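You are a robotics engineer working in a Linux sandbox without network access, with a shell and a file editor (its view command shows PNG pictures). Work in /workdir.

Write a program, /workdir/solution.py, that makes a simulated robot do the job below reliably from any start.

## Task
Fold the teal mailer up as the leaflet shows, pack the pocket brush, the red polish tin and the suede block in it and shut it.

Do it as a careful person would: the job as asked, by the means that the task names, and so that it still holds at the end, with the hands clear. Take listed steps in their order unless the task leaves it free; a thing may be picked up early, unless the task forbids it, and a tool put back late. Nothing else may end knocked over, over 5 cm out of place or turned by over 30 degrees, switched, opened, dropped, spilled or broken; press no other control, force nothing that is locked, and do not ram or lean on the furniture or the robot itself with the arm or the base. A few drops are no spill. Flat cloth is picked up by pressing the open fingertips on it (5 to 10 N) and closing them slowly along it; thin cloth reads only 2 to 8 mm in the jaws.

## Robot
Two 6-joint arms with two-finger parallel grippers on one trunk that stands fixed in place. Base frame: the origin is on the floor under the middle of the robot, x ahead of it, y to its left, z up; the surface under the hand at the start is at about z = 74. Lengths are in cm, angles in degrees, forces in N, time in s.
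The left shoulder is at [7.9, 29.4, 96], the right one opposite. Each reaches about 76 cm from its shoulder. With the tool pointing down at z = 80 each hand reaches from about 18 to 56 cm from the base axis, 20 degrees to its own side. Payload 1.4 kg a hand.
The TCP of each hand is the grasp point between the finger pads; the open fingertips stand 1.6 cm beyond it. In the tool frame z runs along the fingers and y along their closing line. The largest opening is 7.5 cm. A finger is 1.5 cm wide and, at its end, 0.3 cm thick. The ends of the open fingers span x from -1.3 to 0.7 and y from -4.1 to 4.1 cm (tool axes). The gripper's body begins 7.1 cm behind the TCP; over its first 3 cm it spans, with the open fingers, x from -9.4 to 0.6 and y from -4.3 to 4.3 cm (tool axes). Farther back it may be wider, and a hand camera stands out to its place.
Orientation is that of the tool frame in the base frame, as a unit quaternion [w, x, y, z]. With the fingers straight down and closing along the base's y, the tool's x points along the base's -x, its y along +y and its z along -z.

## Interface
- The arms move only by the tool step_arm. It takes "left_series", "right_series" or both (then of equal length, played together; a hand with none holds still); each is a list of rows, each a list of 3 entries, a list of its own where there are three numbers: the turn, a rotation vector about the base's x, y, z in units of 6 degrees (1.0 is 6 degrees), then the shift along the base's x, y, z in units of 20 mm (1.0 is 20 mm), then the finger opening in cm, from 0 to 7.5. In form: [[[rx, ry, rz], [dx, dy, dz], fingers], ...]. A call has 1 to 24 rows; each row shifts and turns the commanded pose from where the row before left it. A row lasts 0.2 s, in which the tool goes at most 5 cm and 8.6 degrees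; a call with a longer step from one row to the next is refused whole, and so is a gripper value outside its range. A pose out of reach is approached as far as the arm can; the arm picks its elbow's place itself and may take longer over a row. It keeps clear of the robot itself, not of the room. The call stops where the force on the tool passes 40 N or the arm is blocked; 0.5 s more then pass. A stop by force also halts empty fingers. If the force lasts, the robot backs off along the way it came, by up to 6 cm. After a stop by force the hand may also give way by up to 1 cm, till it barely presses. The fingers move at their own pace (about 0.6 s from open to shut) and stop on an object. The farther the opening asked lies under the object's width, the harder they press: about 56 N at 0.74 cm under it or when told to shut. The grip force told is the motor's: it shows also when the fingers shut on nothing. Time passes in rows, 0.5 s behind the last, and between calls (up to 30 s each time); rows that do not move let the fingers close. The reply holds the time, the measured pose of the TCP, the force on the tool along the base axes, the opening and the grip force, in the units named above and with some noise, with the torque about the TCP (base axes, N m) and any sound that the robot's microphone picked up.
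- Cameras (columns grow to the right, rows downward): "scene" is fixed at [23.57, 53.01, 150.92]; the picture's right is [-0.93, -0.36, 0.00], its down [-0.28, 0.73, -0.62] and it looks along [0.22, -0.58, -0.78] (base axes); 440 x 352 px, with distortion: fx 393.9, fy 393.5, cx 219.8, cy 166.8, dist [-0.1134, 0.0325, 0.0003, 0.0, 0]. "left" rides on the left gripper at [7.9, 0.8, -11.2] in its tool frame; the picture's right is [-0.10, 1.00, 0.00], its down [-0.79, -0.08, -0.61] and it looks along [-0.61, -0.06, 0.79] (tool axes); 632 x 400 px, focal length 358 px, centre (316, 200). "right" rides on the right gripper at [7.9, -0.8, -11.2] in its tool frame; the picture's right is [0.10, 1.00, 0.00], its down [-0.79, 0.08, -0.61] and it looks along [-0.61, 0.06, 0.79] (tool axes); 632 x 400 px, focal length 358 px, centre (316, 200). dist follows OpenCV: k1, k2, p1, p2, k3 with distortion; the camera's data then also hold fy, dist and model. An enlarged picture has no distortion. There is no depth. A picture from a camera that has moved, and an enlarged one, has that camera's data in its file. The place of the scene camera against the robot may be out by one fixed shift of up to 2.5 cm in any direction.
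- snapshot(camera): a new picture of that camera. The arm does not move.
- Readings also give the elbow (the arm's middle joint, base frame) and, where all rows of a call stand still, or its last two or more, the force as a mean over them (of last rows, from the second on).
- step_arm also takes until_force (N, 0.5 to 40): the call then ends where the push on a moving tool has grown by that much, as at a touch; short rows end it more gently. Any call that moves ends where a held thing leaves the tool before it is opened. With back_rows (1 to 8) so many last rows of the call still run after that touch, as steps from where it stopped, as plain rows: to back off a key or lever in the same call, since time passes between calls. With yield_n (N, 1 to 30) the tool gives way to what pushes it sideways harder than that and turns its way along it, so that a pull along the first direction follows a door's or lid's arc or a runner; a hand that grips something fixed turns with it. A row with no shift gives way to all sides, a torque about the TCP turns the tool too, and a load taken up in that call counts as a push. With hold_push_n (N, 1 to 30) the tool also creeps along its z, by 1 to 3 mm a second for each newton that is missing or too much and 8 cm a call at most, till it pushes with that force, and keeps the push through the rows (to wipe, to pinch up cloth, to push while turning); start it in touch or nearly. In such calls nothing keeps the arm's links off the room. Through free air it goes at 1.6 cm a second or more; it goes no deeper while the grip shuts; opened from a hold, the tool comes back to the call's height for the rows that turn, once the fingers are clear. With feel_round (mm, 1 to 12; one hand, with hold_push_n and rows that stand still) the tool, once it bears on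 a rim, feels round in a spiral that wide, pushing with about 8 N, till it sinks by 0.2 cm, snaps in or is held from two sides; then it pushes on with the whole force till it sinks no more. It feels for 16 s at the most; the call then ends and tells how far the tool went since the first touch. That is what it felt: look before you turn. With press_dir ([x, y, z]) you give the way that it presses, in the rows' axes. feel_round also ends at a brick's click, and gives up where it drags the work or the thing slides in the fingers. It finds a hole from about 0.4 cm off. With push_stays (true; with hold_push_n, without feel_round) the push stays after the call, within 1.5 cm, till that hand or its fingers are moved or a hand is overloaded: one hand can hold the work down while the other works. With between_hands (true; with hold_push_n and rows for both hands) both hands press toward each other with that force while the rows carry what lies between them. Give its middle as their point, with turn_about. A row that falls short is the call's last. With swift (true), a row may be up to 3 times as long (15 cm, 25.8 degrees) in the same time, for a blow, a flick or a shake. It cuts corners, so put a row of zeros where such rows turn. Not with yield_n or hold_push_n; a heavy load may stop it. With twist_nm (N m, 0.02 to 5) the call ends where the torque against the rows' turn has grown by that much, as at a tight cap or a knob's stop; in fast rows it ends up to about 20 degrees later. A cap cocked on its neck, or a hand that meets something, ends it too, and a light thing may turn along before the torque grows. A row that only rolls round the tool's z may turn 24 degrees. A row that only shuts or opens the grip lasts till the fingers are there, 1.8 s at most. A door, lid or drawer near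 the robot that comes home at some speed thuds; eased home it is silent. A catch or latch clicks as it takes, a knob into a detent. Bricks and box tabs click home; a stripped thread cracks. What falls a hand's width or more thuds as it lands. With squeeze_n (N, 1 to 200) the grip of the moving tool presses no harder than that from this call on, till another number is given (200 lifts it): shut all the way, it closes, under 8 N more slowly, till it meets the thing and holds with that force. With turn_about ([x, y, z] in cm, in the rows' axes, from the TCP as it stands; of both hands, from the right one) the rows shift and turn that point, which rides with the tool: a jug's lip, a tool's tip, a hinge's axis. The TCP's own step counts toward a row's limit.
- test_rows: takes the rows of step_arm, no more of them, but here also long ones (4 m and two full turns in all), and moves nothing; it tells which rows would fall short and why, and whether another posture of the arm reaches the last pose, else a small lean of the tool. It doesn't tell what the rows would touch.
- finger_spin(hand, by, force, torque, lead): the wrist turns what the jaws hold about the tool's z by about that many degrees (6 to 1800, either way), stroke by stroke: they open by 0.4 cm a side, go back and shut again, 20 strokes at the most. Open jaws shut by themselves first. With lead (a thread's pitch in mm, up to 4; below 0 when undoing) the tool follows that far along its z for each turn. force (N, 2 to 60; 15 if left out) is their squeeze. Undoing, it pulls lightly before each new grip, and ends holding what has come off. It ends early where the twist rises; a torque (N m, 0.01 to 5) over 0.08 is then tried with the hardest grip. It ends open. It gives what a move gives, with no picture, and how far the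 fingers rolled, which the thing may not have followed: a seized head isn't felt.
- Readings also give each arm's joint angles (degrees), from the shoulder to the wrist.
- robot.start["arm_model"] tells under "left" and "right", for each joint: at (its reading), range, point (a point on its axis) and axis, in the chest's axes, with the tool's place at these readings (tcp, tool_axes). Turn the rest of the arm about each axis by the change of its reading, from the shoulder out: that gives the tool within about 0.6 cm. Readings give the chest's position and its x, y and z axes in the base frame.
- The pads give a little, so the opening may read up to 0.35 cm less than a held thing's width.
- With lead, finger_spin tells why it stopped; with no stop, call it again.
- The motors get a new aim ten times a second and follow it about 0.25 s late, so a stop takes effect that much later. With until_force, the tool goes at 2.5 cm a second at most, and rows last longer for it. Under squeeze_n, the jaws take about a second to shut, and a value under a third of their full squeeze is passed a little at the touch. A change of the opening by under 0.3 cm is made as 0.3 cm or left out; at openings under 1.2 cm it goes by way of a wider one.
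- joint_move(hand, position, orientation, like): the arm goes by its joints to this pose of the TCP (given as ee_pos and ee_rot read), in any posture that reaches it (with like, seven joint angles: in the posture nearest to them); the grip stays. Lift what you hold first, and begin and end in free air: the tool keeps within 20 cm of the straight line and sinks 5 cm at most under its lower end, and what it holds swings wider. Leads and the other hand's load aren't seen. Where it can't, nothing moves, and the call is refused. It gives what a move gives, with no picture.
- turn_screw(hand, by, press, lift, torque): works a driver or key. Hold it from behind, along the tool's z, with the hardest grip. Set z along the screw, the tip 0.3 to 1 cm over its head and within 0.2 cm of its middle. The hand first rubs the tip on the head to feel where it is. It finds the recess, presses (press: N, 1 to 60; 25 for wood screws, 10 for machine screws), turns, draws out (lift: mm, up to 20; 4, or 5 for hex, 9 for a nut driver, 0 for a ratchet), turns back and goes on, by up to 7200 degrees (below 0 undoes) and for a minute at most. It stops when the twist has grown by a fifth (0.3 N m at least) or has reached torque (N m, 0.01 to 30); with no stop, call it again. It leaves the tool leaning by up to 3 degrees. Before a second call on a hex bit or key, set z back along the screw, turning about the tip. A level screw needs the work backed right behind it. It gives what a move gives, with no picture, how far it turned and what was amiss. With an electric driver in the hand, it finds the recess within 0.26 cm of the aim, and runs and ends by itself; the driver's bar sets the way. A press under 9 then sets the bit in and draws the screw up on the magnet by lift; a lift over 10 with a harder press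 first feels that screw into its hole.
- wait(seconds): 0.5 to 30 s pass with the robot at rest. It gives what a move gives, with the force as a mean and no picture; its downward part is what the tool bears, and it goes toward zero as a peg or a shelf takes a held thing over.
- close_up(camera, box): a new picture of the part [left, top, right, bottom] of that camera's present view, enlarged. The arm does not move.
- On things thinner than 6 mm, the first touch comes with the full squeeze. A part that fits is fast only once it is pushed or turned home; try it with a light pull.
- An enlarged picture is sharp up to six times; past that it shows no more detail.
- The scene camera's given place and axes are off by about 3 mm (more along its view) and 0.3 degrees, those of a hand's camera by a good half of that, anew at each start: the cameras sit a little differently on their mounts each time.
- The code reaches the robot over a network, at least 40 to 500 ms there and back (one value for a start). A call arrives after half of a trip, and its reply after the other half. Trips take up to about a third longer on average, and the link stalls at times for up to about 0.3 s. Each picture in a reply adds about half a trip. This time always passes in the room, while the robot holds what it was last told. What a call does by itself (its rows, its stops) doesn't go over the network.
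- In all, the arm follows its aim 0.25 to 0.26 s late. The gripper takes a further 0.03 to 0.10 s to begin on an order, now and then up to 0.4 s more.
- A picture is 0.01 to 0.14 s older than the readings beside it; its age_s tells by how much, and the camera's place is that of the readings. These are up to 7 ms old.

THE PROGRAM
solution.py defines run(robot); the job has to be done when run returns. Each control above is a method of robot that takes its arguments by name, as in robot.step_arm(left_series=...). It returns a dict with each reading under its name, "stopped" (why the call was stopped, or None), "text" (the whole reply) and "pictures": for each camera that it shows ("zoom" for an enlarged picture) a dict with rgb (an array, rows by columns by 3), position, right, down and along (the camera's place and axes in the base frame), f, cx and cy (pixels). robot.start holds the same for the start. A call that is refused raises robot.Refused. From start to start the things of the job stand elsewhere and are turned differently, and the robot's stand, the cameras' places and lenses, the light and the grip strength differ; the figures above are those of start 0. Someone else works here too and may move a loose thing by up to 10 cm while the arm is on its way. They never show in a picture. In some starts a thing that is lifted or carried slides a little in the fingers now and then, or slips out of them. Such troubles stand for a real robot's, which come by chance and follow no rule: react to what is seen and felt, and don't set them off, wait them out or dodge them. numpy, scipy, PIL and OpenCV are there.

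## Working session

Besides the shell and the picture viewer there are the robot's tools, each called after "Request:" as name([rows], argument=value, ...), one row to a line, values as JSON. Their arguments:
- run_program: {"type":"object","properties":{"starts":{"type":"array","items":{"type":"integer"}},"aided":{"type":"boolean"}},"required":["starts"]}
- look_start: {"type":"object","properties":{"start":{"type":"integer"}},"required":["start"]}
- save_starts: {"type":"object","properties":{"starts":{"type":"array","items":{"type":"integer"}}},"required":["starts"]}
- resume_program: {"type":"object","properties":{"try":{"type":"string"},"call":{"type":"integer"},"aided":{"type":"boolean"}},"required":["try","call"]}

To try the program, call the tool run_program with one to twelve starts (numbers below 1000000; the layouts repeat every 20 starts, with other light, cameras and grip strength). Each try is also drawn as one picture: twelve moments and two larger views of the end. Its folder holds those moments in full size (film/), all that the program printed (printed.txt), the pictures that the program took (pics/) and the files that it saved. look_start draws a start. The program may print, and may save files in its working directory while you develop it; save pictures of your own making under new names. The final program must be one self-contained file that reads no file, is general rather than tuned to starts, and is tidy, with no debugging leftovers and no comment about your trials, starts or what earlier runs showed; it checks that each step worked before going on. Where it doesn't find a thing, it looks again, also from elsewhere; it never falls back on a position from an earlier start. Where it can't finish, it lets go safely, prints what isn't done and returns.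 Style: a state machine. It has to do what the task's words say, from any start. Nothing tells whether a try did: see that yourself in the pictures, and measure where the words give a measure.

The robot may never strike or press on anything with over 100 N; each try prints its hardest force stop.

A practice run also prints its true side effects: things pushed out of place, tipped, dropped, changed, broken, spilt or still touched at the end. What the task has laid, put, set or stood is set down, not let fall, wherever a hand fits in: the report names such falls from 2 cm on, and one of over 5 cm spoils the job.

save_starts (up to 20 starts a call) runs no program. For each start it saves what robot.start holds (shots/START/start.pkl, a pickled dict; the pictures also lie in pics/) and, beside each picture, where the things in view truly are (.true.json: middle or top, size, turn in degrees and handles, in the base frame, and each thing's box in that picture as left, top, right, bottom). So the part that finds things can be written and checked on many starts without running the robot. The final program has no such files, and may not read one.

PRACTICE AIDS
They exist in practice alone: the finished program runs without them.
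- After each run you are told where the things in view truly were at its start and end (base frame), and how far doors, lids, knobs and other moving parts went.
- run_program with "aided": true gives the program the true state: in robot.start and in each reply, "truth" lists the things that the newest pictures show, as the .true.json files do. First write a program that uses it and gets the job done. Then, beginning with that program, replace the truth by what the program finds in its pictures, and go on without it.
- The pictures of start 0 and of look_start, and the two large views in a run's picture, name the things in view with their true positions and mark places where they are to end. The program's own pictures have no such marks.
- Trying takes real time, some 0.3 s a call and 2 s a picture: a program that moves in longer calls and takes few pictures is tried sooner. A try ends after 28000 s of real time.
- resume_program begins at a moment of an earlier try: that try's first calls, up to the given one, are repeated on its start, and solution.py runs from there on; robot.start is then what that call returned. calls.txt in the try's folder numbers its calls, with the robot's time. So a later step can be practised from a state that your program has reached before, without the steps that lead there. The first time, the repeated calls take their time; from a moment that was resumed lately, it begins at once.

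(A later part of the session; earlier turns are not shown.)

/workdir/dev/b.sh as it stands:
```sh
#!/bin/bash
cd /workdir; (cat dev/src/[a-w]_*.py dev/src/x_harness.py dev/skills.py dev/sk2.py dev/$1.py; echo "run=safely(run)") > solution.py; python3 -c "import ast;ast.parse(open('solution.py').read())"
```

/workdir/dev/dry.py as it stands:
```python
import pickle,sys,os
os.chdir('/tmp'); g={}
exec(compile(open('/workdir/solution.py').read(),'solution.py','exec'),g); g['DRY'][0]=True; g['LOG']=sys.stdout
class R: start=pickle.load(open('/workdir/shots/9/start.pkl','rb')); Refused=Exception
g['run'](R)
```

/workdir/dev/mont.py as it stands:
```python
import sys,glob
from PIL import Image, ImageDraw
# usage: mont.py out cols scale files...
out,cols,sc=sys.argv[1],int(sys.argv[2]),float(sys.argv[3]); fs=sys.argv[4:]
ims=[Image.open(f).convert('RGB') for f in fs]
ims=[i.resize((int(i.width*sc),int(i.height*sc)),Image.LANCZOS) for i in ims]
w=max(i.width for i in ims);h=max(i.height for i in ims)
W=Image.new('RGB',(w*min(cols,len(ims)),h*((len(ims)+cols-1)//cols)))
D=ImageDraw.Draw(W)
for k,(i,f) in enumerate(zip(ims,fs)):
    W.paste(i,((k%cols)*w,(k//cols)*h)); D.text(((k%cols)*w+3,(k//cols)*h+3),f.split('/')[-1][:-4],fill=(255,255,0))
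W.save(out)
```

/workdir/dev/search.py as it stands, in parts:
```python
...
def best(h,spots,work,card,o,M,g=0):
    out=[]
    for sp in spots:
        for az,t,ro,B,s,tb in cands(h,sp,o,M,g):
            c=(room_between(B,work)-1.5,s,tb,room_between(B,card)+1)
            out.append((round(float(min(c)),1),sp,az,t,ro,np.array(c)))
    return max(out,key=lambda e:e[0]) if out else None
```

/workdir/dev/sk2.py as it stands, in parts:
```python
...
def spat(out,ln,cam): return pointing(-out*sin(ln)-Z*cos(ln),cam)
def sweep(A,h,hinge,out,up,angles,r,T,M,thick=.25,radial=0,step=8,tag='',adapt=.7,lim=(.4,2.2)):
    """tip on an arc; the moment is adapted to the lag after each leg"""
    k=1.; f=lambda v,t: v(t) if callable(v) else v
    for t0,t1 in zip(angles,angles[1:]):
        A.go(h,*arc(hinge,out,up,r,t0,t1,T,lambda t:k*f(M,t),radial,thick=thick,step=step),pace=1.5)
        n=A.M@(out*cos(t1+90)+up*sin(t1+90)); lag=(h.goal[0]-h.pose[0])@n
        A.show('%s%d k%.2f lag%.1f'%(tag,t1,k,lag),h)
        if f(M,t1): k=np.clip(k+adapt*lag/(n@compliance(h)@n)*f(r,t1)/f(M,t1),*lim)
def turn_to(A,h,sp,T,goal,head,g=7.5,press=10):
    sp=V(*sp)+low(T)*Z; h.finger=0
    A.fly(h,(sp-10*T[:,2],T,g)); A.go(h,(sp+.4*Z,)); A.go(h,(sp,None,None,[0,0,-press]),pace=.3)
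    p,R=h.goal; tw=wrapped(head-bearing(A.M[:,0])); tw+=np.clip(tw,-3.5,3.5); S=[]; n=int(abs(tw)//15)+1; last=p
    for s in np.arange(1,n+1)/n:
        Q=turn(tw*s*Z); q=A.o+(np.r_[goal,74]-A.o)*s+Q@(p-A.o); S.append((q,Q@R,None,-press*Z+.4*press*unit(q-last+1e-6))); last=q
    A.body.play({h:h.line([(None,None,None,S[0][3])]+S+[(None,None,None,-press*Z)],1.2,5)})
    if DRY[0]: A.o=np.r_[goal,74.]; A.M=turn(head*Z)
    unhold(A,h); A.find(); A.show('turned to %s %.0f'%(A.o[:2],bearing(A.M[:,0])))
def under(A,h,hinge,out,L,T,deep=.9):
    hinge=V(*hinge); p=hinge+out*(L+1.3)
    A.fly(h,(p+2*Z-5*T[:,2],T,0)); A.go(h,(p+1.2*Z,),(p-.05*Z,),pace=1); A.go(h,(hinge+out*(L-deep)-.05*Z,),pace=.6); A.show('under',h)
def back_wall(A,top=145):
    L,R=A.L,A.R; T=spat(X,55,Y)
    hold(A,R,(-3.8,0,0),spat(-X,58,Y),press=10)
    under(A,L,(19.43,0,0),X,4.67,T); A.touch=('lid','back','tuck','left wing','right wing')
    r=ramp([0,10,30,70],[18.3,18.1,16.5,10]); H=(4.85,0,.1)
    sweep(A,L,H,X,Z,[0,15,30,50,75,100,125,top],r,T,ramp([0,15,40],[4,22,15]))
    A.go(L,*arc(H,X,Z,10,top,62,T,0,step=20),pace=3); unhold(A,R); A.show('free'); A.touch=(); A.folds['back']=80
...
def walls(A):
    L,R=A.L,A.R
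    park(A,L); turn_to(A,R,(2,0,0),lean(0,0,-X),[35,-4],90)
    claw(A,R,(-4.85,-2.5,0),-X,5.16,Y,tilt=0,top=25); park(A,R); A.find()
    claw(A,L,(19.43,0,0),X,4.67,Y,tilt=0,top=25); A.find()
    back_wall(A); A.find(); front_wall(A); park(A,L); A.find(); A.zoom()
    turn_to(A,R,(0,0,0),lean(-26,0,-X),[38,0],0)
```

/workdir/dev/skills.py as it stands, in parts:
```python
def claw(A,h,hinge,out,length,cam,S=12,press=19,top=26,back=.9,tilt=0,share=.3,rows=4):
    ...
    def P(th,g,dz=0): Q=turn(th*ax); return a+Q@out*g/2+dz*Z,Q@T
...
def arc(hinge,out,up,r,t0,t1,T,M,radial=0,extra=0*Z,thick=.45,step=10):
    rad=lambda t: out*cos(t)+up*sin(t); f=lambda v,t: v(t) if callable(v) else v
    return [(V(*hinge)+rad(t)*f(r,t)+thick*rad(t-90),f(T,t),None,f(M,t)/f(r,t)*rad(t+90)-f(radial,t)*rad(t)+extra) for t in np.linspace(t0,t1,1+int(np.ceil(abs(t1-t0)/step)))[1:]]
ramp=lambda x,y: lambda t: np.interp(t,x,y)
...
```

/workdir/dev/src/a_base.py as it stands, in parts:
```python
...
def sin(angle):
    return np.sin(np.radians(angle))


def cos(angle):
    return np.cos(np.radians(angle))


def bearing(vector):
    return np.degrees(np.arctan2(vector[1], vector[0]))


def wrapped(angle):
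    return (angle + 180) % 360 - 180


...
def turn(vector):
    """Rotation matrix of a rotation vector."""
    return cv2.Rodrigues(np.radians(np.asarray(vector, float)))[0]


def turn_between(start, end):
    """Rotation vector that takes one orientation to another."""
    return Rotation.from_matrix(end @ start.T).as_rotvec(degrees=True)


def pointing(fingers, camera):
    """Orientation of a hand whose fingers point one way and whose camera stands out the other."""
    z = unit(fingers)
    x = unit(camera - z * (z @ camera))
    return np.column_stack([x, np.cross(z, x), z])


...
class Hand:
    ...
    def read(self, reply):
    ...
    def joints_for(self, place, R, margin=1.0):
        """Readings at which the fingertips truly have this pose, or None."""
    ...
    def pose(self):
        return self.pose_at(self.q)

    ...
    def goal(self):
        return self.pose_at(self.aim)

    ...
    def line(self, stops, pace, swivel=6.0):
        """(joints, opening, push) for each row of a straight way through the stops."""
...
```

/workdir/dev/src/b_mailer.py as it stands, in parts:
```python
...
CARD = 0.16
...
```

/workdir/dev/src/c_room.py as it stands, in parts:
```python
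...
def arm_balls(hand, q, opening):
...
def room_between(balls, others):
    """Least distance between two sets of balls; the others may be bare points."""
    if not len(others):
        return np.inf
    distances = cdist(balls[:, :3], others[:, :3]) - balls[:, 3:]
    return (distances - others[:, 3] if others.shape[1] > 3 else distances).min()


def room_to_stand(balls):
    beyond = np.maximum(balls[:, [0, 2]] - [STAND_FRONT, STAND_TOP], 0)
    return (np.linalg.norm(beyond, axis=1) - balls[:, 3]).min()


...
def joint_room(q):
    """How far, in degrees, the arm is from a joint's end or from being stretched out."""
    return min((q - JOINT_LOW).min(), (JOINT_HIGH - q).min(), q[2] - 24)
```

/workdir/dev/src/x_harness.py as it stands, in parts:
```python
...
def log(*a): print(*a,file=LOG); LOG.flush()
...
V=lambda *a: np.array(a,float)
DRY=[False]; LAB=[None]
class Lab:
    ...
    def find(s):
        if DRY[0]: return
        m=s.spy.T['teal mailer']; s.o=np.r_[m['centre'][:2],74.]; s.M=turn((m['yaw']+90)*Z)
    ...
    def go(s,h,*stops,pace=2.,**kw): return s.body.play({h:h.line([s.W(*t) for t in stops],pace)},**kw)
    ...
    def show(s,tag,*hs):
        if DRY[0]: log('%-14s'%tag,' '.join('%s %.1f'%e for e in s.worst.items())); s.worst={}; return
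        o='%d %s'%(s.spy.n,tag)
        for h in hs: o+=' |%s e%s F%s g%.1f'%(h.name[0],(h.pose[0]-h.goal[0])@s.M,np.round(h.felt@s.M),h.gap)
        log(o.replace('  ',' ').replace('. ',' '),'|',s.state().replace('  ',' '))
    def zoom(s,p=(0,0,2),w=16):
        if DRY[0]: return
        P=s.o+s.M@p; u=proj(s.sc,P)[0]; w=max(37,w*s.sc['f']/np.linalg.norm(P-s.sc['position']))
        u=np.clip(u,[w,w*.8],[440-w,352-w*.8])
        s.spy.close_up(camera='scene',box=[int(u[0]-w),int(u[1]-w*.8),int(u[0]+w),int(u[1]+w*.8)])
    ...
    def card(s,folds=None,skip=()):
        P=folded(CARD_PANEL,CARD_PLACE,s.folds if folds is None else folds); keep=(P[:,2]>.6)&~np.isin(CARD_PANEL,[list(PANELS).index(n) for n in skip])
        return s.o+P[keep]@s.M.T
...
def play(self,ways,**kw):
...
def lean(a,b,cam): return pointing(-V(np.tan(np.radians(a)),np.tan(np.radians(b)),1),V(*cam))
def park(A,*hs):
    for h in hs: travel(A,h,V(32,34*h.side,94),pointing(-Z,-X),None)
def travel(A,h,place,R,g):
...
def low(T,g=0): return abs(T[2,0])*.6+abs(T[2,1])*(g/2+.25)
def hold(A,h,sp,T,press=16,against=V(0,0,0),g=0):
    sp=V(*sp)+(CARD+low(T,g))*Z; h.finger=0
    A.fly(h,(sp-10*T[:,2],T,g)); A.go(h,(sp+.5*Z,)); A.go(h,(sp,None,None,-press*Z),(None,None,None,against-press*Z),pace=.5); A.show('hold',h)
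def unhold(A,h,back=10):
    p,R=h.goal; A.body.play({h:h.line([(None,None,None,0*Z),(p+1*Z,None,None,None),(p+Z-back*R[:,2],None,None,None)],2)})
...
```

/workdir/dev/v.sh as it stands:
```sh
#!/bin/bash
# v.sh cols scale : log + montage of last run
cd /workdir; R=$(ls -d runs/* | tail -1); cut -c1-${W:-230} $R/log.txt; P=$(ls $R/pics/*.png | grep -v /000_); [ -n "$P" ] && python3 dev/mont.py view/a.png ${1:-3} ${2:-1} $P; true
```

Request:
run_program(starts=[9], aided=true)

```text
start 9: the program ran to its end; ended at 20 s after 8 calls; force stops 0; side effects: none; picture: runs/040_start9/film.png
truly, at the start (base frame, cm): teal mailer middle [41.1, -4.5, 74.1], turned -112.0 degrees; pocket brush middle [53.4, 19.4, 75.0], turned -10.0 degrees; teal mailer inside top [41.5, -4.6, 74.2], turned -112.0 degrees; red polish tin middle [65.1, -39.6, 74.9], turned 12.0 degrees; suede block middle [43.8, -28.6, 74.9], turned 52.0 degrees; teal mailer front wall middle [34.3, -1.7, 74.1], turned to 0.0 degrees (shut 90.0, open 0.0); teal mailer right inner wall middle [34.9, -19.5, 74.1], turned to -0.0 degrees (shut 90.0, open 0.0); teal mailer left front ear middle [38.2, 7.5, 74.1], turned to -0.0 degrees (shut 90.0, open 0.0); teal mailer right wall top middle [36.0, -17.0, 74.1], turned to -0.0 degrees (shut 90.0, open 0.0); teal mailer right outer wall middle [37.0, -14.4, 74.1], turned to -0.0 degrees (shut 90.0, open 0.0); teal mailer right front ear middle [30.6, -10.9, 74.1], turned to -0.0 degrees (shut 90.0, open 0.0); teal mailer right back ear middle [44.1, -16.4, 74.1], turned to 0.0 degrees (shut 90.0, open 0.0); teal mailer left outer wall middle [45.2, 5.4, 74.1], turned to -0.0 degrees (shut 90.0, open 0.0); teal mailer left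 wall top middle [46.3, 8.0, 74.1], turned to -0.0 degrees (shut 90.0, open 0.0); teal mailer right lid wing middle [51.4, -18.6, 74.1], turned to 0.0 degrees (shut 90.0, open 0.0); teal mailer left inner wall middle [47.3, 10.6, 74.1], turned to -0.0 degrees (shut 90.0, open 0.0)
truly, at the end (base frame, cm): teal mailer middle [36.3, -1.2, 74.1], turned -90.0 degrees; pocket brush middle [53.4, 19.4, 75.0], turned -10.0 degrees; teal mailer inside top [36.7, -1.2, 74.2], turned -90.0 degrees; red polish tin middle [65.1, -39.6, 74.9], turned 12.0 degrees; suede block middle [43.8, -28.6, 74.9], turned 52.0 degrees; teal mailer front wall middle [28.9, -1.2, 74.1], turned to 0.0 degrees (shut 90.0, open 0.0); teal mailer back wall middle [43.8, -1.1, 74.1], turned to -0.0 degrees (shut 90.0, open 0.0); teal mailer right outer wall middle [36.3, -11.9, 74.1], turned to 0.0 degrees (shut 90.0, open 0.0); teal mailer right front ear middle [29.0, -11.1, 74.1], turned to 0.0 degrees (shut 90.0, open 0.0); teal mailer left outer wall middle [36.3, 9.5, 74.1], turned to 0.0 degrees (shut 90.0, open 0.0); teal mailer right back ear middle [43.6, -11.1, 74.1], turned to 0.0 degrees (shut 90.0, open 0.0); teal mailer right wall top middle [36.3, -14.7, 74.1], turned to -0.0 degrees (shut 90.0, open 0.0); teal mailer left front ear middle [29.0, 8.7, 74.1], turned to 0.0 degrees (shut 90.0, open 0.0); teal mailer left back ear middle [43.5, 8.8, 74.1], turned to 0.1 degrees (shut 90.0, open 0.0); teal mailer left wall top middle [36.3, 12.4, 74.1], turned to 0.0 degrees (shut 90.0, open 0.0); teal mailer right inner wall middle [36.3, -17.5, 74.1], turned to -0.0 degrees (shut 90.0, open 0.0)
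truly, parts that move: teal mailer front wall turns from 90 (shut) to 0 (open) degrees: 0 at the start, 0 to 0 on the way, 0 at the end; teal mailer right inner wall turns from 90 (shut) to 0 (open) degrees: -0 at the start, -0 to -0 on the way, -0 at the end; teal mailer left front ear turns from 90 (shut) to 0 (open) degrees: -0 at the start, -0 to -0 on the way, 0 at the end; teal mailer right wall top turns from 90 (shut) to 0 (open) degrees: -0 at the start, -0 to -0 on the way, -0 at the end; teal mailer right outer wall turns from 90 (shut) to 0 (open) degrees: -0 at the start, -0 to -0 on the way, 0 at the end; teal mailer right front ear turns from 90 (shut) to 0 (open) degrees: -0 at the start, -0 to -0 on the way, 0 at the end; teal mailer right back ear turns from 90 (shut) to 0 (open) degrees: 0 at the start, 0 to 0 on the way, 0 at the end; teal mailer left outer wall turns from 90 (shut) to 0 (open) degrees: -0 at the start, -0 to -0 on the way, 0 at the end
```

```bash
cd /workdir; dev/v.sh 2 1
```

```text
8 turned to [36.3 -1.2] 0 | M [0. 0. 0.1] y0 t0 
,2],T,g)); A.go(h,P(-1.3,g,.4),(*P(-1.3,g),g,-press*Z),pace=1.5)
    ~~~~~^^^^^^^^^^^^^^^^^^^^^^^^^^^^^^^
  File "solution.py", line 436, in fly
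    def fly(s,h,stop): return travel(s,h,*s.W(*stop)[:3])
                              ~~~~~~^^^^^^^^^^^^^^^^^^^^^
  File "solution.py", line 479, in travel
    try: way=h.swing([(p+shifts[i],T,g,None) for p,T,i in ((p0,R0,a),(place,R,b)) if i]+[(place,R,g,None)])
             ~~~~~~~^^^^^^^^^^^^^^^^^^^^^^^^^^^^^^^^^^^^^^^^^^^^^^^^^^^^^^^^^^^^^^^^^^^^^^^^^^^^^^^^^^^^^^^
  File "solution.py", line 214, in swing
    raise Setback(f'the {self.name} hand does not reach {np.round(place)}')
<run_path>.Setback: the right hand does not reach [29. -4. 82.]
```

View /workdir/runs/040_start9/film.png

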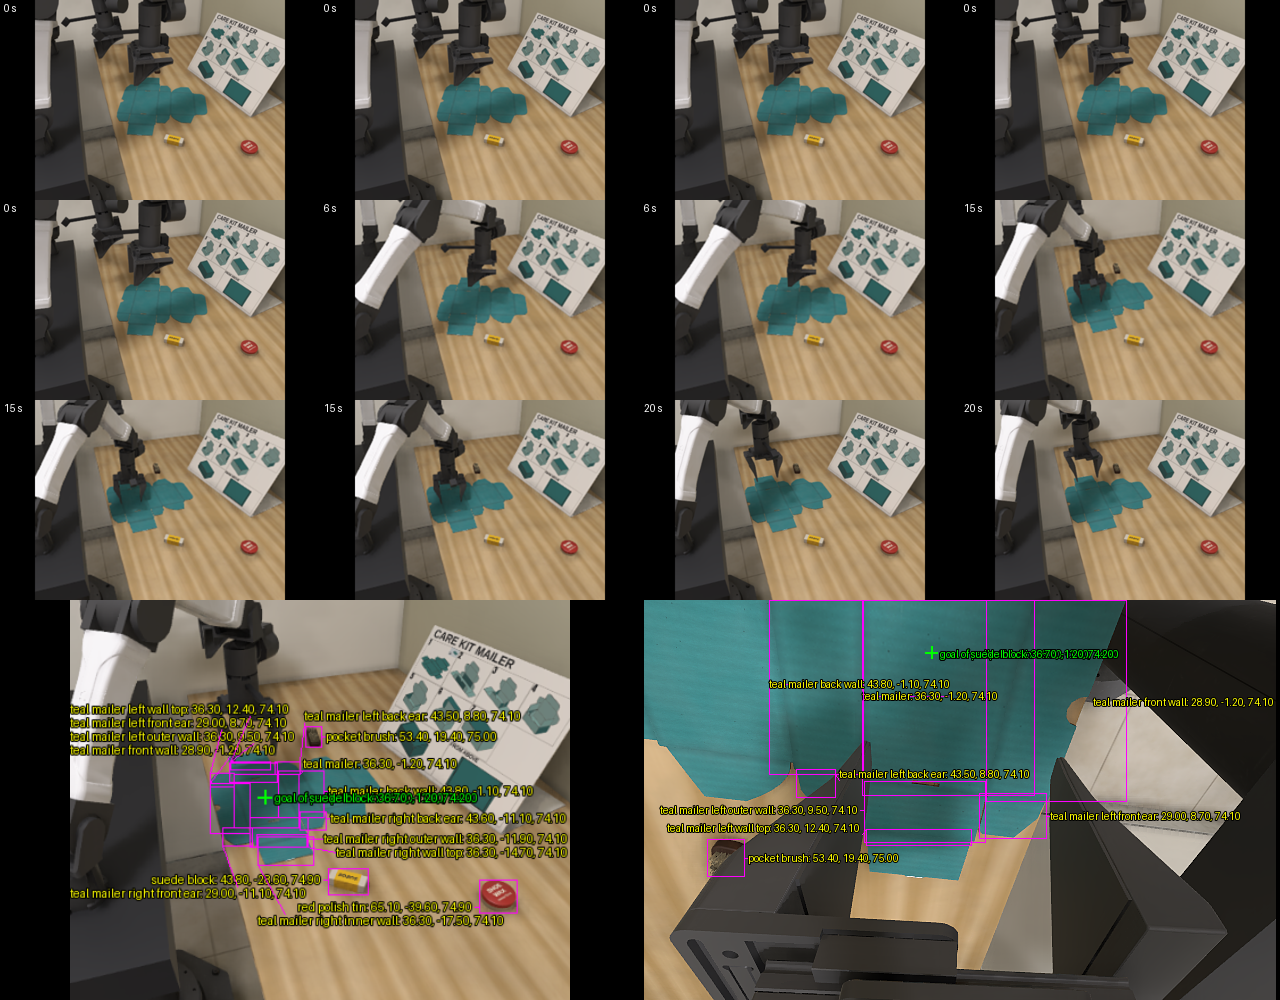

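```bash
cd /workdir; cut -c1-200 runs/040_start9/calls.txt
```

```text
1 0.2 s snapshot
2 3.4 s step_arm
3 6.0 s step_arm
4 7.8 s step_arm
5 9.5 s step_arm
6 15.2 s step_arm
7 16.8 s step_arm
8 19.6 s step_arm
```

```bash
cd /workdir; python3 - <<'E'
s=open('dev/sk2.py').read()
s=s.replace("    A.body.play({h:h.line([(None,None,None,S[0][3])]+S+[(None,None,None,-press*Z)],1.2,5)})\n","    for st in S: A.body.play({h:h.line([(None,None,None,st[3]),st],1.2,5)}); A.show('turn',h); log(turn_between(h.goal[1],h.pose[1]))\n")
open('dev/sk2.py','w').write(s)
E
cat > dev/x11.py <<'E'
def run(robot):
    A=Lab(robot); L,R=A.L,A.R; park(A,L); turn_to(A,R,(2,0,0),lean(0,0,-X),[35,-4],90); A.zoom(w=25)
E
dev/b.sh x11; grep -l "dragged to \[3[0-4]" runs/*/log.txt; python3 -c "
import json;d=json.load(open('shots/9/pics/000_scene.true.json'));print(str(d)[:600])"
```

```text
runs/038_start9/log.txt
{'time_s': 0.0, 'things': [{'name': 'teal mailer', 'centre': [41.1, -4.5, 74.1], 'size': [16.1, 9.7, 0.2], 'yaw': -112.0, 'tilt': 0, 'foot_top_z': [74.0, 74.2], 'box': [168, 158, 219, 202]}, {'name': 'pocket brush', 'centre': [53.4, 19.4, 75.0], 'size': [2.8, 8.0, 2.0], 'yaw': -10.0, 'tilt': 0, 'foot_top_z': [74.0, 76.0], 'box': [210, 121, 221, 129]}, {'name': 'teal mailer inside', 'top': [41.5, -4.6, 74.2], 'size': [12.2, 7.1], 'yaw': -112.0}, {'name': 'red polish tin', 'centre': [65.1, -39.6, 74.9], 'size': [5.4, 5.4, 1.8], 'yaw': 12.0, 'tilt': 0, 'foot_top_z': [74.0, 75.8], 'box': [360, 246
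```

Request:
run_program(starts=[9], aided=true)

```text
start 9: the program ran to its end; ended at 27 s after 15 calls; force stops 0; side effects: none; picture: runs/041_start9/film.png
truly, at the start (base frame, cm): teal mailer middle [41.1, -4.5, 74.1], turned -112.0 degrees; pocket brush middle [53.4, 19.4, 75.0], turned -10.0 degrees; teal mailer inside top [41.5, -4.6, 74.2], turned -112.0 degrees; red polish tin middle [65.1, -39.6, 74.9], turned 12.0 degrees; suede block middle [43.8, -28.6, 74.9], turned 52.0 degrees; teal mailer front wall middle [34.3, -1.7, 74.1], turned to 0.0 degrees (shut 90.0, open 0.0); teal mailer right inner wall middle [34.9, -19.5, 74.1], turned to -0.0 degrees (shut 90.0, open 0.0); teal mailer left front ear middle [38.2, 7.5, 74.1], turned to -0.0 degrees (shut 90.0, open 0.0); teal mailer right wall top middle [36.0, -17.0, 74.1], turned to -0.0 degrees (shut 90.0, open 0.0); teal mailer right outer wall middle [37.0, -14.4, 74.1], turned to -0.0 degrees (shut 90.0, open 0.0); teal mailer right front ear middle [30.6, -10.9, 74.1], turned to -0.0 degrees (shut 90.0, open 0.0); teal mailer right back ear middle [44.1, -16.4, 74.1], turned to 0.0 degrees (shut 90.0, open 0.0); teal mailer left outer wall middle [45.2, 5.4, 74.1], turned to -0.0 degrees (shut 90.0, open 0.0); teal mailer left wall top middle [46.3, 8.0, 74.1], turned to -0.0 degrees (shut 90.0, open 0.0); teal mailer right lid wing middle [51.4, -18.6, 74.1], turned to 0.0 degrees (shut 90.0, open 0.0); teal mailer left inner wall middle [47.3, 10.6, 74.1], turned to -0.0 degrees (shut 90.0, open 0.0)
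truly, at the end (base frame, cm): teal mailer middle [36.2, -1.1, 74.1], turned -90.0 degrees; pocket brush middle [53.4, 19.4, 75.0], turned -10.0 degrees; teal mailer inside top [36.6, -1.1, 74.2], turned -90.0 degrees; red polish tin middle [65.1, -39.6, 74.9], turned 12.0 degrees; suede block middle [43.8, -28.6, 74.9], turned 52.0 degrees; teal mailer front wall middle [28.8, -1.0, 74.1], turned to 0.0 degrees (shut 90.0, open 0.0); teal mailer back wall middle [43.6, -1.1, 74.1], turned to -0.0 degrees (shut 90.0, open 0.0); teal mailer right outer wall middle [36.1, -11.8, 74.1], turned to 0.0 degrees (shut 90.0, open 0.0); teal mailer right front ear middle [28.9, -11.0, 74.1], turned to 0.0 degrees (shut 90.0, open 0.0); teal mailer left outer wall middle [36.2, 9.6, 74.1], turned to 0.0 degrees (shut 90.0, open 0.0); teal mailer right back ear middle [43.4, -11.0, 74.1], turned to 0.0 degrees (shut 90.0, open 0.0); teal mailer right wall top middle [36.1, -14.6, 74.1], turned to -0.0 degrees (shut 90.0, open 0.0); teal mailer left front ear middle [28.9, 8.9, 74.1], turned to 0.0 degrees (shut 90.0, open 0.0); teal mailer left back ear middle [43.5, 8.8, 74.1], turned to 0.0 degrees (shut 90.0, open 0.0); teal mailer left wall top middle [36.2, 12.5, 74.1], turned to 0.0 degrees (shut 90.0, open 0.0); teal mailer right inner wall middle [36.1, -17.4, 74.1], turned to -0.0 degrees (shut 90.0, open 0.0)
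truly, parts that move: teal mailer front wall turns from 90 (shut) to 0 (open) degrees: 0 at the start, 0 to 0 on the way, 0 at the end; teal mailer right inner wall turns from 90 (shut) to 0 (open) degrees: -0 at the start, -0 to -0 on the way, -0 at the end; teal mailer left front ear turns from 90 (shut) to 0 (open) degrees: -0 at the start, -0 to -0 on the way, 0 at the end; teal mailer right wall top turns from 90 (shut) to 0 (open) degrees: -0 at the start, -0 to -0 on the way, -0 at the end; teal mailer right outer wall turns from 90 (shut) to 0 (open) degrees: -0 at the start, -0 to -0 on the way, 0 at the end; teal mailer right front ear turns from 90 (shut) to 0 (open) degrees: -0 at the start, -0 to -0 on the way, 0 at the end; teal mailer right back ear turns from 90 (shut) to 0 (open) degrees: 0 at the start, 0 to 0 on the way, 0 at the end; teal mailer left outer wall turns from 90 (shut) to 0 (open) degrees: -0 at the start, -0 to 0.1 on the way, 0 at the end
```

```bash
cd /workdir; dev/v.sh 1 1
```

```text
6 turn |r e[-0.6 0  0 ] F[ -3  1 -12.] g7.5 | M [-0.5 0.1 0.1] y2 t0 
[ 0.2  1.5 -0.9]
7 turn |r e[-0.7 -0.2 0 ] F[ -3  1 -12.] g7.5 | M [-1.  0.3 0.1] y5 t0 
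[-0.   1.9 -1.3]
8 turn |r e[-0.6 -0.4 0 ] F[ -4  1 -13.] g7.5 | M [-1.4 0.3 0.1] y7 t0 
[-0.4  2.  -1.9]
9 turn |r e[-0.7 -0.6 0.1] F[ -3  1 -11.] g7.5 | M [-2.2 0.5 0.1] y11 t0 
[-0.7  1.8 -1.2]
10 turn |r e[-0.6 -0.9 0.1] F[ -3  1 -11.] g7.5 | M [-3.  0.6 0.1] y14 t0 
[-1.4  1.8 -1.2]
11 turn |r e[-0.4 -1.2 0.1] F[ -4  1 -12.] g7.5 | M [-3.8 0.8 0.1] y17 t0 
[-2.2  1.5 -1.4]
12 turn |r e[-0.2 -1.2 0.1] F[ -4  1 -11.] g7.5 | M [-4.8 1.1 0.1] y19 t0 
[-2.3  0.8 -1.6]
13 turn |r e[-0 -1.2 0.1] F[ -4  0 -10.] g7.5 | M [-5.8 1.3 0.1] y22 t0 
[-2.3  0.3 -1.5]
14 turned to [36.2 -1.1] 0 | M [0. 0. 0.1] y0 t0 
```

```bash
cd /workdir
python3 - <<'E'
s=open('dev/sk2.py').read()
s=s.replace("    for st in S: A.body.play({h:h.line([(None,None,None,st[3]),st],1.2,5)}); A.show('turn',h); log(turn_between(h.goal[1],h.pose[1]))\n","    A.body.play({h:h.line([(None,None,None,S[0][3])]+S+[(None,None,None,-press*Z)],1.2,5)})\n")
s=s.replace("(2,0,0),lean(0,0,-X),[35,-4]","(0,-13,0),lean(-10,0,-X),[35.5,-4]").replace("(0,0,0),lean(-26,0,-X),[38,0],0","(0,-14.2,0),lean(-20,0,-X),[38,0],0")
open('dev/sk2.py','w').write(s)
E
cat > dev/x11.py <<'E'
def run(robot):
    A=Lab(robot); walls(A); park(A,A.L,A.R); A.zoom()
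E
dev/b.sh x11; python3 dev/dry.py 2>&1 | cut -c1-150 | grep -A9 turned | grep -v lag
```

```text
turned to [35.5 -4. ] 90 hands 15.5 stand 6.0 table 8.1 card 99.0 joint 14.0 lead -4.2
claw d6.06 5.26 5.06 hands 25.9 stand 9.6 table 7.3 card 99.0 joint 23.2 lead -4.8
let go         hands 26.0 stand 9.6 table 7.4 card 99.0 joint 26.7 lead -4.1
claw d5.57 4.77 4.57 hands 33.2 stand 7.1 table 7.2 card 99.0 joint 17.1 lead -4.2
let go         hands 33.3 stand 7.1 table 7.3 card 99.0 joint 30.3 lead -3.5
hold           hands 22.9 stand 7.1 table 1.4 card 99.0 joint 25.1 lead -3.7
under          hands 26.8 stand 7.1 table 1.5 card 99.0 joint 29.7 lead -0.0
--
turned to [38.  0.] 0 hands 12.1 stand 3.2 table 7.7 card -0.8 joint 10.1 lead -7.3
```

Request:
run_program(starts=[9], aided=true)

```text
start 9: the program ran to its end; ended at 39 s after 14 calls; force stops 0; side effects: none; picture: runs/042_start9/film.png
truly, at the start (base frame, cm): teal mailer middle [41.1, -4.5, 74.1], turned -112.0 degrees; pocket brush middle [53.4, 19.4, 75.0], turned -10.0 degrees; teal mailer inside top [41.5, -4.6, 74.2], turned -112.0 degrees; red polish tin middle [65.1, -39.6, 74.9], turned 12.0 degrees; suede block middle [43.8, -28.6, 74.9], turned 52.0 degrees; teal mailer front wall middle [34.3, -1.7, 74.1], turned to 0.0 degrees (shut 90.0, open 0.0); teal mailer right inner wall middle [34.9, -19.5, 74.1], turned to -0.0 degrees (shut 90.0, open 0.0); teal mailer left front ear middle [38.2, 7.5, 74.1], turned to -0.0 degrees (shut 90.0, open 0.0); teal mailer right wall top middle [36.0, -17.0, 74.1], turned to -0.0 degrees (shut 90.0, open 0.0); teal mailer right outer wall middle [37.0, -14.4, 74.1], turned to -0.0 degrees (shut 90.0, open 0.0); teal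 mailer right front ear middle [30.6, -10.9, 74.1], turned to -0.0 degrees (shut 90.0, open 0.0); teal mailer right back ear middle [44.1, -16.4, 74.1], turned to 0.0 degrees (shut 90.0, open 0.0); teal mailer left outer wall middle [45.2, 5.4, 74.1], turned to -0.0 degrees (shut 90.0, open 0.0); teal mailer left wall top middle [46.3, 8.0, 74.1], turned to -0.0 degrees (shut 90.0, open 0.0); teal mailer right lid wing middle [51.4, -18.6, 74.1], turned to 0.0 degrees (shut 90.0, open 0.0); teal mailer left inner wall middle [47.3, 10.6, 74.1], turned to -0.0 degrees (shut 90.0, open 0.0)
truly, at the end (base frame, cm): teal mailer middle [40.3, 5.0, 74.1], turned -45.0 degrees; pocket brush middle [50.1, 26.9, 75.0], turned -67.0 degrees; teal mailer inside top [40.6, 5.3, 74.2], turned -45.0 degrees; red polish tin middle [65.1, -39.6, 74.9], turned 12.0 degrees; suede block middle [43.8, -28.6, 74.9], turned 52.0 degrees; teal mailer left lid wing middle [44.3, 22.0, 74.1], turned to 0.1 degrees (shut 90.0, open 0.0); teal mailer left inner wall middle [28.7, 16.5, 74.1], turned to 0.0 degrees (shut 90.0, open 0.0); teal mailer left back ear middle [38.4, 17.1, 74.1], turned to 0.2 degrees (shut 90.0, open 0.0); teal mailer left wall top middle [30.7, 14.5, 74.1], turned to 0.0 degrees (shut 90.0, open 0.0); teal mailer left outer wall middle [32.7, 12.5, 74.1], turned to 0.1 degrees (shut 90.0, open 0.0); teal mailer lid middle [50.7, 15.5, 74.1], turned to -0.0 degrees (shut 90.0, open 0.0); teal mailer left front ear middle [28.1, 6.8, 74.1], turned to 0.1 degrees (shut 90.0, open 0.0); teal mailer back wall middle [45.6, 10.3, 74.1], turned to 0.0 degrees (shut 90.0, open 0.0); teal mailer tuck flap middle [55.7, 20.5, 74.1], turned to 0.0 degrees (shut 90.0,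 open 0.0); teal mailer right front ear middle [42.2, -7.2, 74.1], turned to 0.1 degrees (shut 90.0, open 0.0); teal mailer right inner wall middle [51.9, -6.5, 74.1], turned to 0.1 degrees (shut 90.0, open 0.0)
truly, parts that move: teal mailer front wall turns from 90 (shut) to 0 (open) degrees: 0 at the start, 0 to 0.2 on the way, 0.2 at the end; teal mailer right inner wall turns from 90 (shut) to 0 (open) degrees: -0 at the start, -0 to 0.2 on the way, 0.1 at the end; teal mailer left front ear turns from 90 (shut) to 0 (open) degrees: -0 at the start, -0 to 0.1 on the way, 0.1 at the end; teal mailer right wall top turns from 90 (shut) to 0 (open) degrees: -0 at the start, -0.1 to -0 on the way, -0.1 at the end; teal mailer right outer wall turns from 90 (shut) to 0 (open) degrees: -0 at the start, -0 to 0.1 on the way, 0.1 at the end; teal mailer right front ear turns from 90 (shut) to 0 (open) degrees: -0 at the start, -0 to 0.1 on the way, 0.1 at the end; teal mailer right back ear turns from 90 (shut) to 0 (open) degrees: 0 at the start, 0 to 0.1 on the way, 0.1 at the end; teal mailer left outer wall turns from 90 (shut) to 0 (open) degrees: -0 at the start, -0 to 0.1 on the way, 0.1 at the end
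```

```bash
cd /workdir; dev/v.sh 2 1
```

```text
8 turned to [39.6 4.2] 43 | M [0. 0. 0.1] y0 t0 
12 claw d6.06 5.70 4.85 | M [-0.1 -0.  0.1] y0 t0 
13 let go | M [1.1 0.1 0.1] y2 t0 
:,2],T,g)); A.go(h,P(-1.3,g,.4),(*P(-1.3,g),g,-press*Z),pace=1.5)
    ~~~~~^^^^^^^^^^^^^^^^^^^^^^^^^^^^^^^
  File "solution.py", line 436, in fly
    def fly(s,h,stop): return travel(s,h,*s.W(*stop)[:3])
                              ~~~~~~^^^^^^^^^^^^^^^^^^^^^
  File "solution.py", line 479, in travel
    try: way=h.swing([(p+shifts[i],T,g,None) for p,T,i in ((p0,R0,a),(place,R,b)) if i]+[(place,R,g,None)])
             ~~~~~~~^^^^^^^^^^^^^^^^^^^^^^^^^^^^^^^^^^^^^^^^^^^^^^^^^^^^^^^^^^^^^^^^^^^^^^^^^^^^^^^^^^^^^^^
  File "solution.py", line 214, in swing
    raise Setback(f'the {self.name} hand does not reach {np.round(place)}')
<run_path>.Setback: the left hand does not reach [56. 20. 82.]
```

```bash
cd /workdir; python3 - <<'E'
s=open('dev/sk2.py').read()
s=s[:s.index('def back_wall')]+'''def back_wall(A,s,top=145):
    L,R=A.H[s],A.H[-s]; T=spat(X,55,s*Y)
    hold(A,R,(-3.8,0,0),spat(-X,58,s*Y),press=10)
    under(A,L,(19.43,0,0),X,4.67,T); A.touch=('lid','back','tuck','left wing','right wing')
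    r=ramp([0,10,30,70],[18.3,18.1,16.5,10]); H=(4.85,0,.1)
    sweep(A,L,H,X,Z,[0,15,30,50,75,100,125,top],r,T,ramp([0,15,40],[4,22,15]))
    A.go(L,*arc(H,X,Z,10,top,62,T,0,step=20),pace=3); unhold(A,R); A.show('free'); A.touch=(); A.folds['back']=80
def front_wall(A,s,top=160):
    L,R=A.H[s],A.H[-s]; T=spat(-X,55,s*Y); H=(-4.85,-2.5*s,.1)
    hold(A,L,(1.5,-s,0),lean(-3,22*s,s*Y),press=15)
    under(A,R,H,-X,5.16,T); A.touch=('front',)
    sweep(A,R,H,-X,Z,[3,25,50,80,110,135,top],ramp([0,50],[4.2,4.]),T,15)
    A.go(R,*arc(H,-X,Z,4.3,top,70,T,0,step=20),((-10,-2.5*s,6),),pace=2); unhold(A,L); A.show('free'); A.touch=(); A.folds['front']=85
def walls(A,s=-1):
    L,R=A.H[s],A.H[-s]
    park(A,L); turn_to(A,R,(0,-13*s,0),lean(-10,0,-X),[35.5,4],90*s,press=16)
    claw(A,R,(-4.85,-2.5*s,0),-X,5.16,s*Y,tilt=0,top=25); park(A,R); A.find()
    claw(A,L,(19.43,0,0),X,4.67,s*Y,tilt=0,top=25); A.find()
    back_wall(A,s); A.find(); front_wall(A,s); park(A,L); A.find(); A.zoom()
    turn_to(A,R,(0,-14.2*s,0),lean(-20,0,-X),[38,0],0,press=14)
'''
open('dev/sk2.py','w').write(s)
E
dev/b.sh x11; python3 dev/dry.py 2>&1 | cut -c1-150 | grep -v lag
```

```text
turned to [35.5  4. ] -90 hands 15.9 stand 12.1 table 8.1 card 99.0 joint 6.7 lead -7.7
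claw d6.06 5.26 5.06 hands 26.8 stand 9.6 table 7.3 card 99.0 joint 8.2 lead -5.2
let go         hands 27.1 stand 9.6 table 7.4 card 99.0 joint 16.3 lead -4.4
claw d5.57 4.77 4.57 hands 32.2 stand 7.1 table 7.2 card 99.0 joint 14.0 lead -3.8
let go         hands 32.4 stand 7.1 table 7.3 card 99.0 joint 39.5 lead -3.2
hold           hands 22.9 stand 7.1 table 1.4 card 99.0 joint 17.9 lead -3.9
under          hands 26.8 stand 7.1 table 1.5 card 99.0 joint 32.9 lead -0.0
free           hands 7.0 stand 7.1 table 1.4 card 99.0 joint 26.0 lead -2.9
hold           hands 9.0 stand 1.7 table 7.4 card 1.0 joint 15.1 lead -6.0
under          hands 9.6 stand 8.4 table 1.6 card 14.1 joint 28.0 lead -0.0
free           hands 1.8 stand 2.0 table 3.9 card 1.0 joint 29.0 lead -4.8
turned to [38.  0.] 0 hands 11.8 stand 3.2 table 7.7 card -0.8 joint 7.4 lead -9.9
```

Request:
run_program(starts=[9], aided=true)

```text
start 9: the program ran to its end; ended at 57 s after 21 calls; force stops 0; side effects: care box is still touched; picture: runs/043_start9/film.png
truly, at the start (base frame, cm): teal mailer middle [41.1, -4.5, 74.1], turned -112.0 degrees; pocket brush middle [53.4, 19.4, 75.0], turned -10.0 degrees; teal mailer inside top [41.5, -4.6, 74.2], turned -112.0 degrees; red polish tin middle [65.1, -39.6, 74.9], turned 12.0 degrees; suede block middle [43.8, -28.6, 74.9], turned 52.0 degrees; teal mailer front wall middle [34.3, -1.7, 74.1], turned to 0.0 degrees (shut 90.0, open 0.0); teal mailer right inner wall middle [34.9, -19.5, 74.1], turned to -0.0 degrees (shut 90.0, open 0.0); teal mailer left front ear middle [38.2, 7.5, 74.1], turned to -0.0 degrees (shut 90.0, open 0.0); teal mailer right wall top middle [36.0, -17.0, 74.1], turned to -0.0 degrees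 (shut 90.0, open 0.0); teal mailer right outer wall middle [37.0, -14.4, 74.1], turned to -0.0 degrees (shut 90.0, open 0.0); teal mailer right front ear middle [30.6, -10.9, 74.1], turned to -0.0 degrees (shut 90.0, open 0.0); teal mailer right back ear middle [44.1, -16.4, 74.1], turned to 0.0 degrees (shut 90.0, open 0.0); teal mailer left outer wall middle [45.2, 5.4, 74.1], turned to -0.0 degrees (shut 90.0, open 0.0); teal mailer left wall top middle [46.3, 8.0, 74.1], turned to -0.0 degrees (shut 90.0, open 0.0); teal mailer right lid wing middle [51.4, -18.6, 74.1], turned to 0.0 degrees (shut 90.0, open 0.0); teal mailer left inner wall middle [47.3, 10.6, 74.1], turned to -0.0 degrees (shut 90.0, open 0.0)
truly, at the end (base frame, cm): teal mailer middle [36.8, 0.2, 74.1], turned -161.0 degrees; pocket brush middle [53.4, 19.4, 75.0], turned -10.0 degrees; teal mailer inside top [36.9, -0.2, 74.2], turned -161.0 degrees; red polish tin middle [65.1, -39.6, 74.9], turned 12.0 degrees; suede block middle [43.8, -28.6, 74.9], turned 52.0 degrees; teal mailer front wall middle [34.4, 7.2, 74.5], turned to 8.7 degrees (shut 90.0, open 0.0); teal mailer tuck flap middle [44.0, -20.3, 74.5], turned to 8.8 degrees (shut 90.0, open 0.0); teal mailer left front ear middle [43.8, 10.3, 74.5], turned to 0.0 degrees (shut 90.0, open 0.0); teal mailer right front ear middle [25.0, 3.8, 74.5], turned to 0.0 degrees (shut 90.0, open 0.0); teal mailer left outer wall middle [46.9, 3.7, 74.1], turned to 0.0 degrees (shut 90.0, open 0.0); teal mailer right outer wall middle [26.7, -3.3, 74.1], turned to 0.1 degrees (shut 90.0, open 0.0); teal mailer back wall middle [39.3, -6.8, 74.1], turned to 0.0 degrees (shut 90.0, open 0.0); teal mailer lid middle [41.7, -13.8, 74.1],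 turned to 0.0 degrees (shut 90.0, open 0.0); teal mailer left wall top middle [49.6, 4.7, 74.1], turned to -0.0 degrees (shut 90.0, open 0.0); teal mailer right wall top middle [24.0, -4.3, 74.1], turned to 0.0 degrees (shut 90.0, open 0.0); teal mailer right lid wing middle [33.1, -16.9, 74.1], turned to 0.1 degrees (shut 90.0, open 0.0)
truly, parts that move: teal mailer front wall turns from 90 (shut) to 0 (open) degrees: 0 at the start, 0 to 8.7 on the way, 8.7 at the end; teal mailer right inner wall turns from 90 (shut) to 0 (open) degrees: -0 at the start, -0 to -0 on the way, 0 at the end; teal mailer left front ear turns from 90 (shut) to 0 (open) degrees: -0 at the start, -0 to -0 on the way, 0 at the end; teal mailer right wall top turns from 90 (shut) to 0 (open) degrees: -0 at the start, -0 to -0 on the way, 0 at the end; teal mailer right outer wall turns from 90 (shut) to 0 (open) degrees: -0 at the start, -0 to 0.1 on the way, 0.1 at the end; teal mailer right front ear turns from 90 (shut) to 0 (open) degrees: -0 at the start, -0 to -0 on the way, 0 at the end; teal mailer right back ear turns from 90 (shut) to 0 (open) degrees: 0 at the start, 0 to 0 on the way, 0 at the end; teal mailer left outer wall turns from 90 (shut) to 0 (open) degrees: -0 at the start, -0 to -0 on the way, 0 at the end
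```

```bash
cd /workdir; dev/v.sh 2 1
```

```text
7 turned to [36.8 0.2] -71 | M [0. 0. 0.1] y0 t0 
11 claw d6.06 6.07 5.03 | M [-0.1 0.  0.1] y0 t0 FW=9
12 let go | M [-0.1 0.  0.1] y0 t0 FW=9
17 claw d5.57 5.66 4.66 | M [ 0.1 -0.  0.1] y0 t0 TF=9
18 let go | M [ 0.1 -0.  0.1] y0 t0 TF=9
21 hold |l e[-0.1 0.1 -0.2] F[ 1 -0 -11.] g0.0 | M [0. 0. 0.1] y0 t0 FW=9 TF=9
e=1); A.go(h,(hinge+out*(L-deep)-.05*Z,),pace=.6); A.show('under',h)
    ~~~~~^^^^^^^^^^^^^^^^^^^^^^^^
  File "solution.py", line 436, in fly
    def fly(s,h,stop): return travel(s,h,*s.W(*stop)[:3])
                              ~~~~~~^^^^^^^^^^^^^^^^^^^^^
  File "solution.py", line 479, in travel
    try: way=h.swing([(p+shifts[i],T,g,None) for p,T,i in ((p0,R0,a),(place,R,b)) if i]+[(place,R,g,None)])
             ~~~~~~~^^^^^^^^^^^^^^^^^^^^^^^^^^^^^^^^^^^^^^^^^^^^^^^^^^^^^^^^^^^^^^^^^^^^^^^^^^^^^^^^^^^^^^^
  File "solution.py", line 214, in swing
    raise Setback(f'the {self.name} hand does not reach {np.round(place)}')
<run_path>.Setback: the right hand does not reach [ 46. -28.  79.]
```

```bash
cd /workdir; python3 - <<'E'
s=open('dev/sk2.py').read()
a=s.index('def turn_to'); b=s.index('def under')
s=s[:a]+'''def turn_to(A,goal,head,press=12):
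    for attempt in range(4):
        tw=wrapped(head-bearing(A.M[:,0])); d=np.r_[goal,74]-A.o
        if abs(tw)<6 and np.linalg.norm(d)<1.8: return
        tw+=np.clip(tw,-3.5,3.5); card=A.card()-A.o; best=None
        for h,b,ro,ln in itertools.product(A.H.values(),(10.7,-10.7,16.2,-16.2),(90,270,65,115,245,295),(0,15,25,-15)):
            cam=V(cos(ro),sin(ro),0); T=A.M@pointing(-Z*cos(ln)-cam*sin(ln),cam); p=A.M@V(0,b,CARD+low(T)); S=[]; room=99
            for s in np.linspace(0,1,9):
                Q=turn(tw*s*Z); P=A.o+d*s+Q@p; q=h.joints_for(P,Q@T,6); up=h.joints_for(P-8*(Q@T)[:,2],Q@T,3)
                if q is None or up is None or joint_room(q)<6 or P[0]<29: break
                B=arm_balls(h,q,7.5)
                if room_to_stand(B)<2 or room_between(B,A.o+d*s+card@Q.T)<.3: break
                S.append((P,Q@T)); room=min(room,joint_room(q))
            score=len(S)+min(room,20)/30-abs(ln)/100-(ro%90>0)*.1
            if len(S)>1 and (best is None or score>best[0]): best=score,h,S,(b,ro,ln)
        _,h,S,how=best; h.finger=0; park(A,A.H[-h.side]); (p,T)=S[0]
        travel(A,h,p-8*T[:,2],T,7.5)
        F=[-press*Z+.4*press*(b[0]-a[0])/max(np.linalg.norm(b[0]-a[0]),abs(tw)/8*.09) for a,b in zip(S,S[1:])]
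        A.body.play({h:h.line([(p+.4*Z,T,None,None)],2)+h.line([],1)})
        A.body.play({h:h.line([(p,T,None,-press*Z),(None,None,None,F[0])]+[(*st,None,f) for st,f in zip(S[1:],F)]+[(None,None,None,-press*Z)],1.,5)})
        if DRY[0]: s=(len(S)-1)/8; A.o=A.o+d*s; A.M=turn((tw-np.clip(tw,-3.5,3.5))*s*Z)@A.M
        unhold(A,h,7); A.find(); A.show('%s %s %d turned to %s %.0f'%(h.name,how,len(S),A.o[:2],bearing(A.M[:,0])))
'''+s[b:]
s=s.replace("park(A,L); turn_to(A,R,(0,-13*s,0),lean(-10,0,-X),[35.5,4],90*s,press=16)","turn_to(A,[35.5,-4*s],92*s)").replace("turn_to(A,R,(0,-14.2*s,0),lean(-20,0,-X),[38,0],0,press=14)","turn_to(A,[38,0],0)")
s=s.replace("    claw(A,R,(-4.85","    park(A,L); claw(A,R,(-4.85")
open('dev/sk2.py','w').write(s)
E
dev/b.sh x11; time python3 dev/dry.py 2>&1 | cut -c1-150 | grep -A5 turned | grep -v lag
```

```text
right (10.7, 270, 15) 9 turned to [35.5  4. ] -92 hands 15.5 stand 12.0 table 8.2 card 99.0 joint 14.0 lead -8.7
claw d6.06 5.26 5.06 hands 21.4 stand 9.6 table 7.3 card 99.0 joint 15.5 lead -5.2
let go         hands 26.9 stand 9.6 table 7.4 card 99.0 joint 16.8 lead -4.5
claw d5.57 4.77 4.57 hands 32.3 stand 6.3 table 7.2 card 99.0 joint 14.0 lead -3.7
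let go         hands 32.5 stand 6.5 table 7.3 card 99.0 joint 39.3 lead -3.2
hold           hands 22.9 stand 7.6 table 1.4 card 99.0 joint 17.4 lead -4.0
--
left (16.2, 245, 15) 9 turned to [38.  0.] 0 hands 11.4 stand 6.8 table 8.2 card 0.9 joint 10.6 lead -7.7
real	0m2.312s
user	0m2.278s
sys	0m0.111s
```

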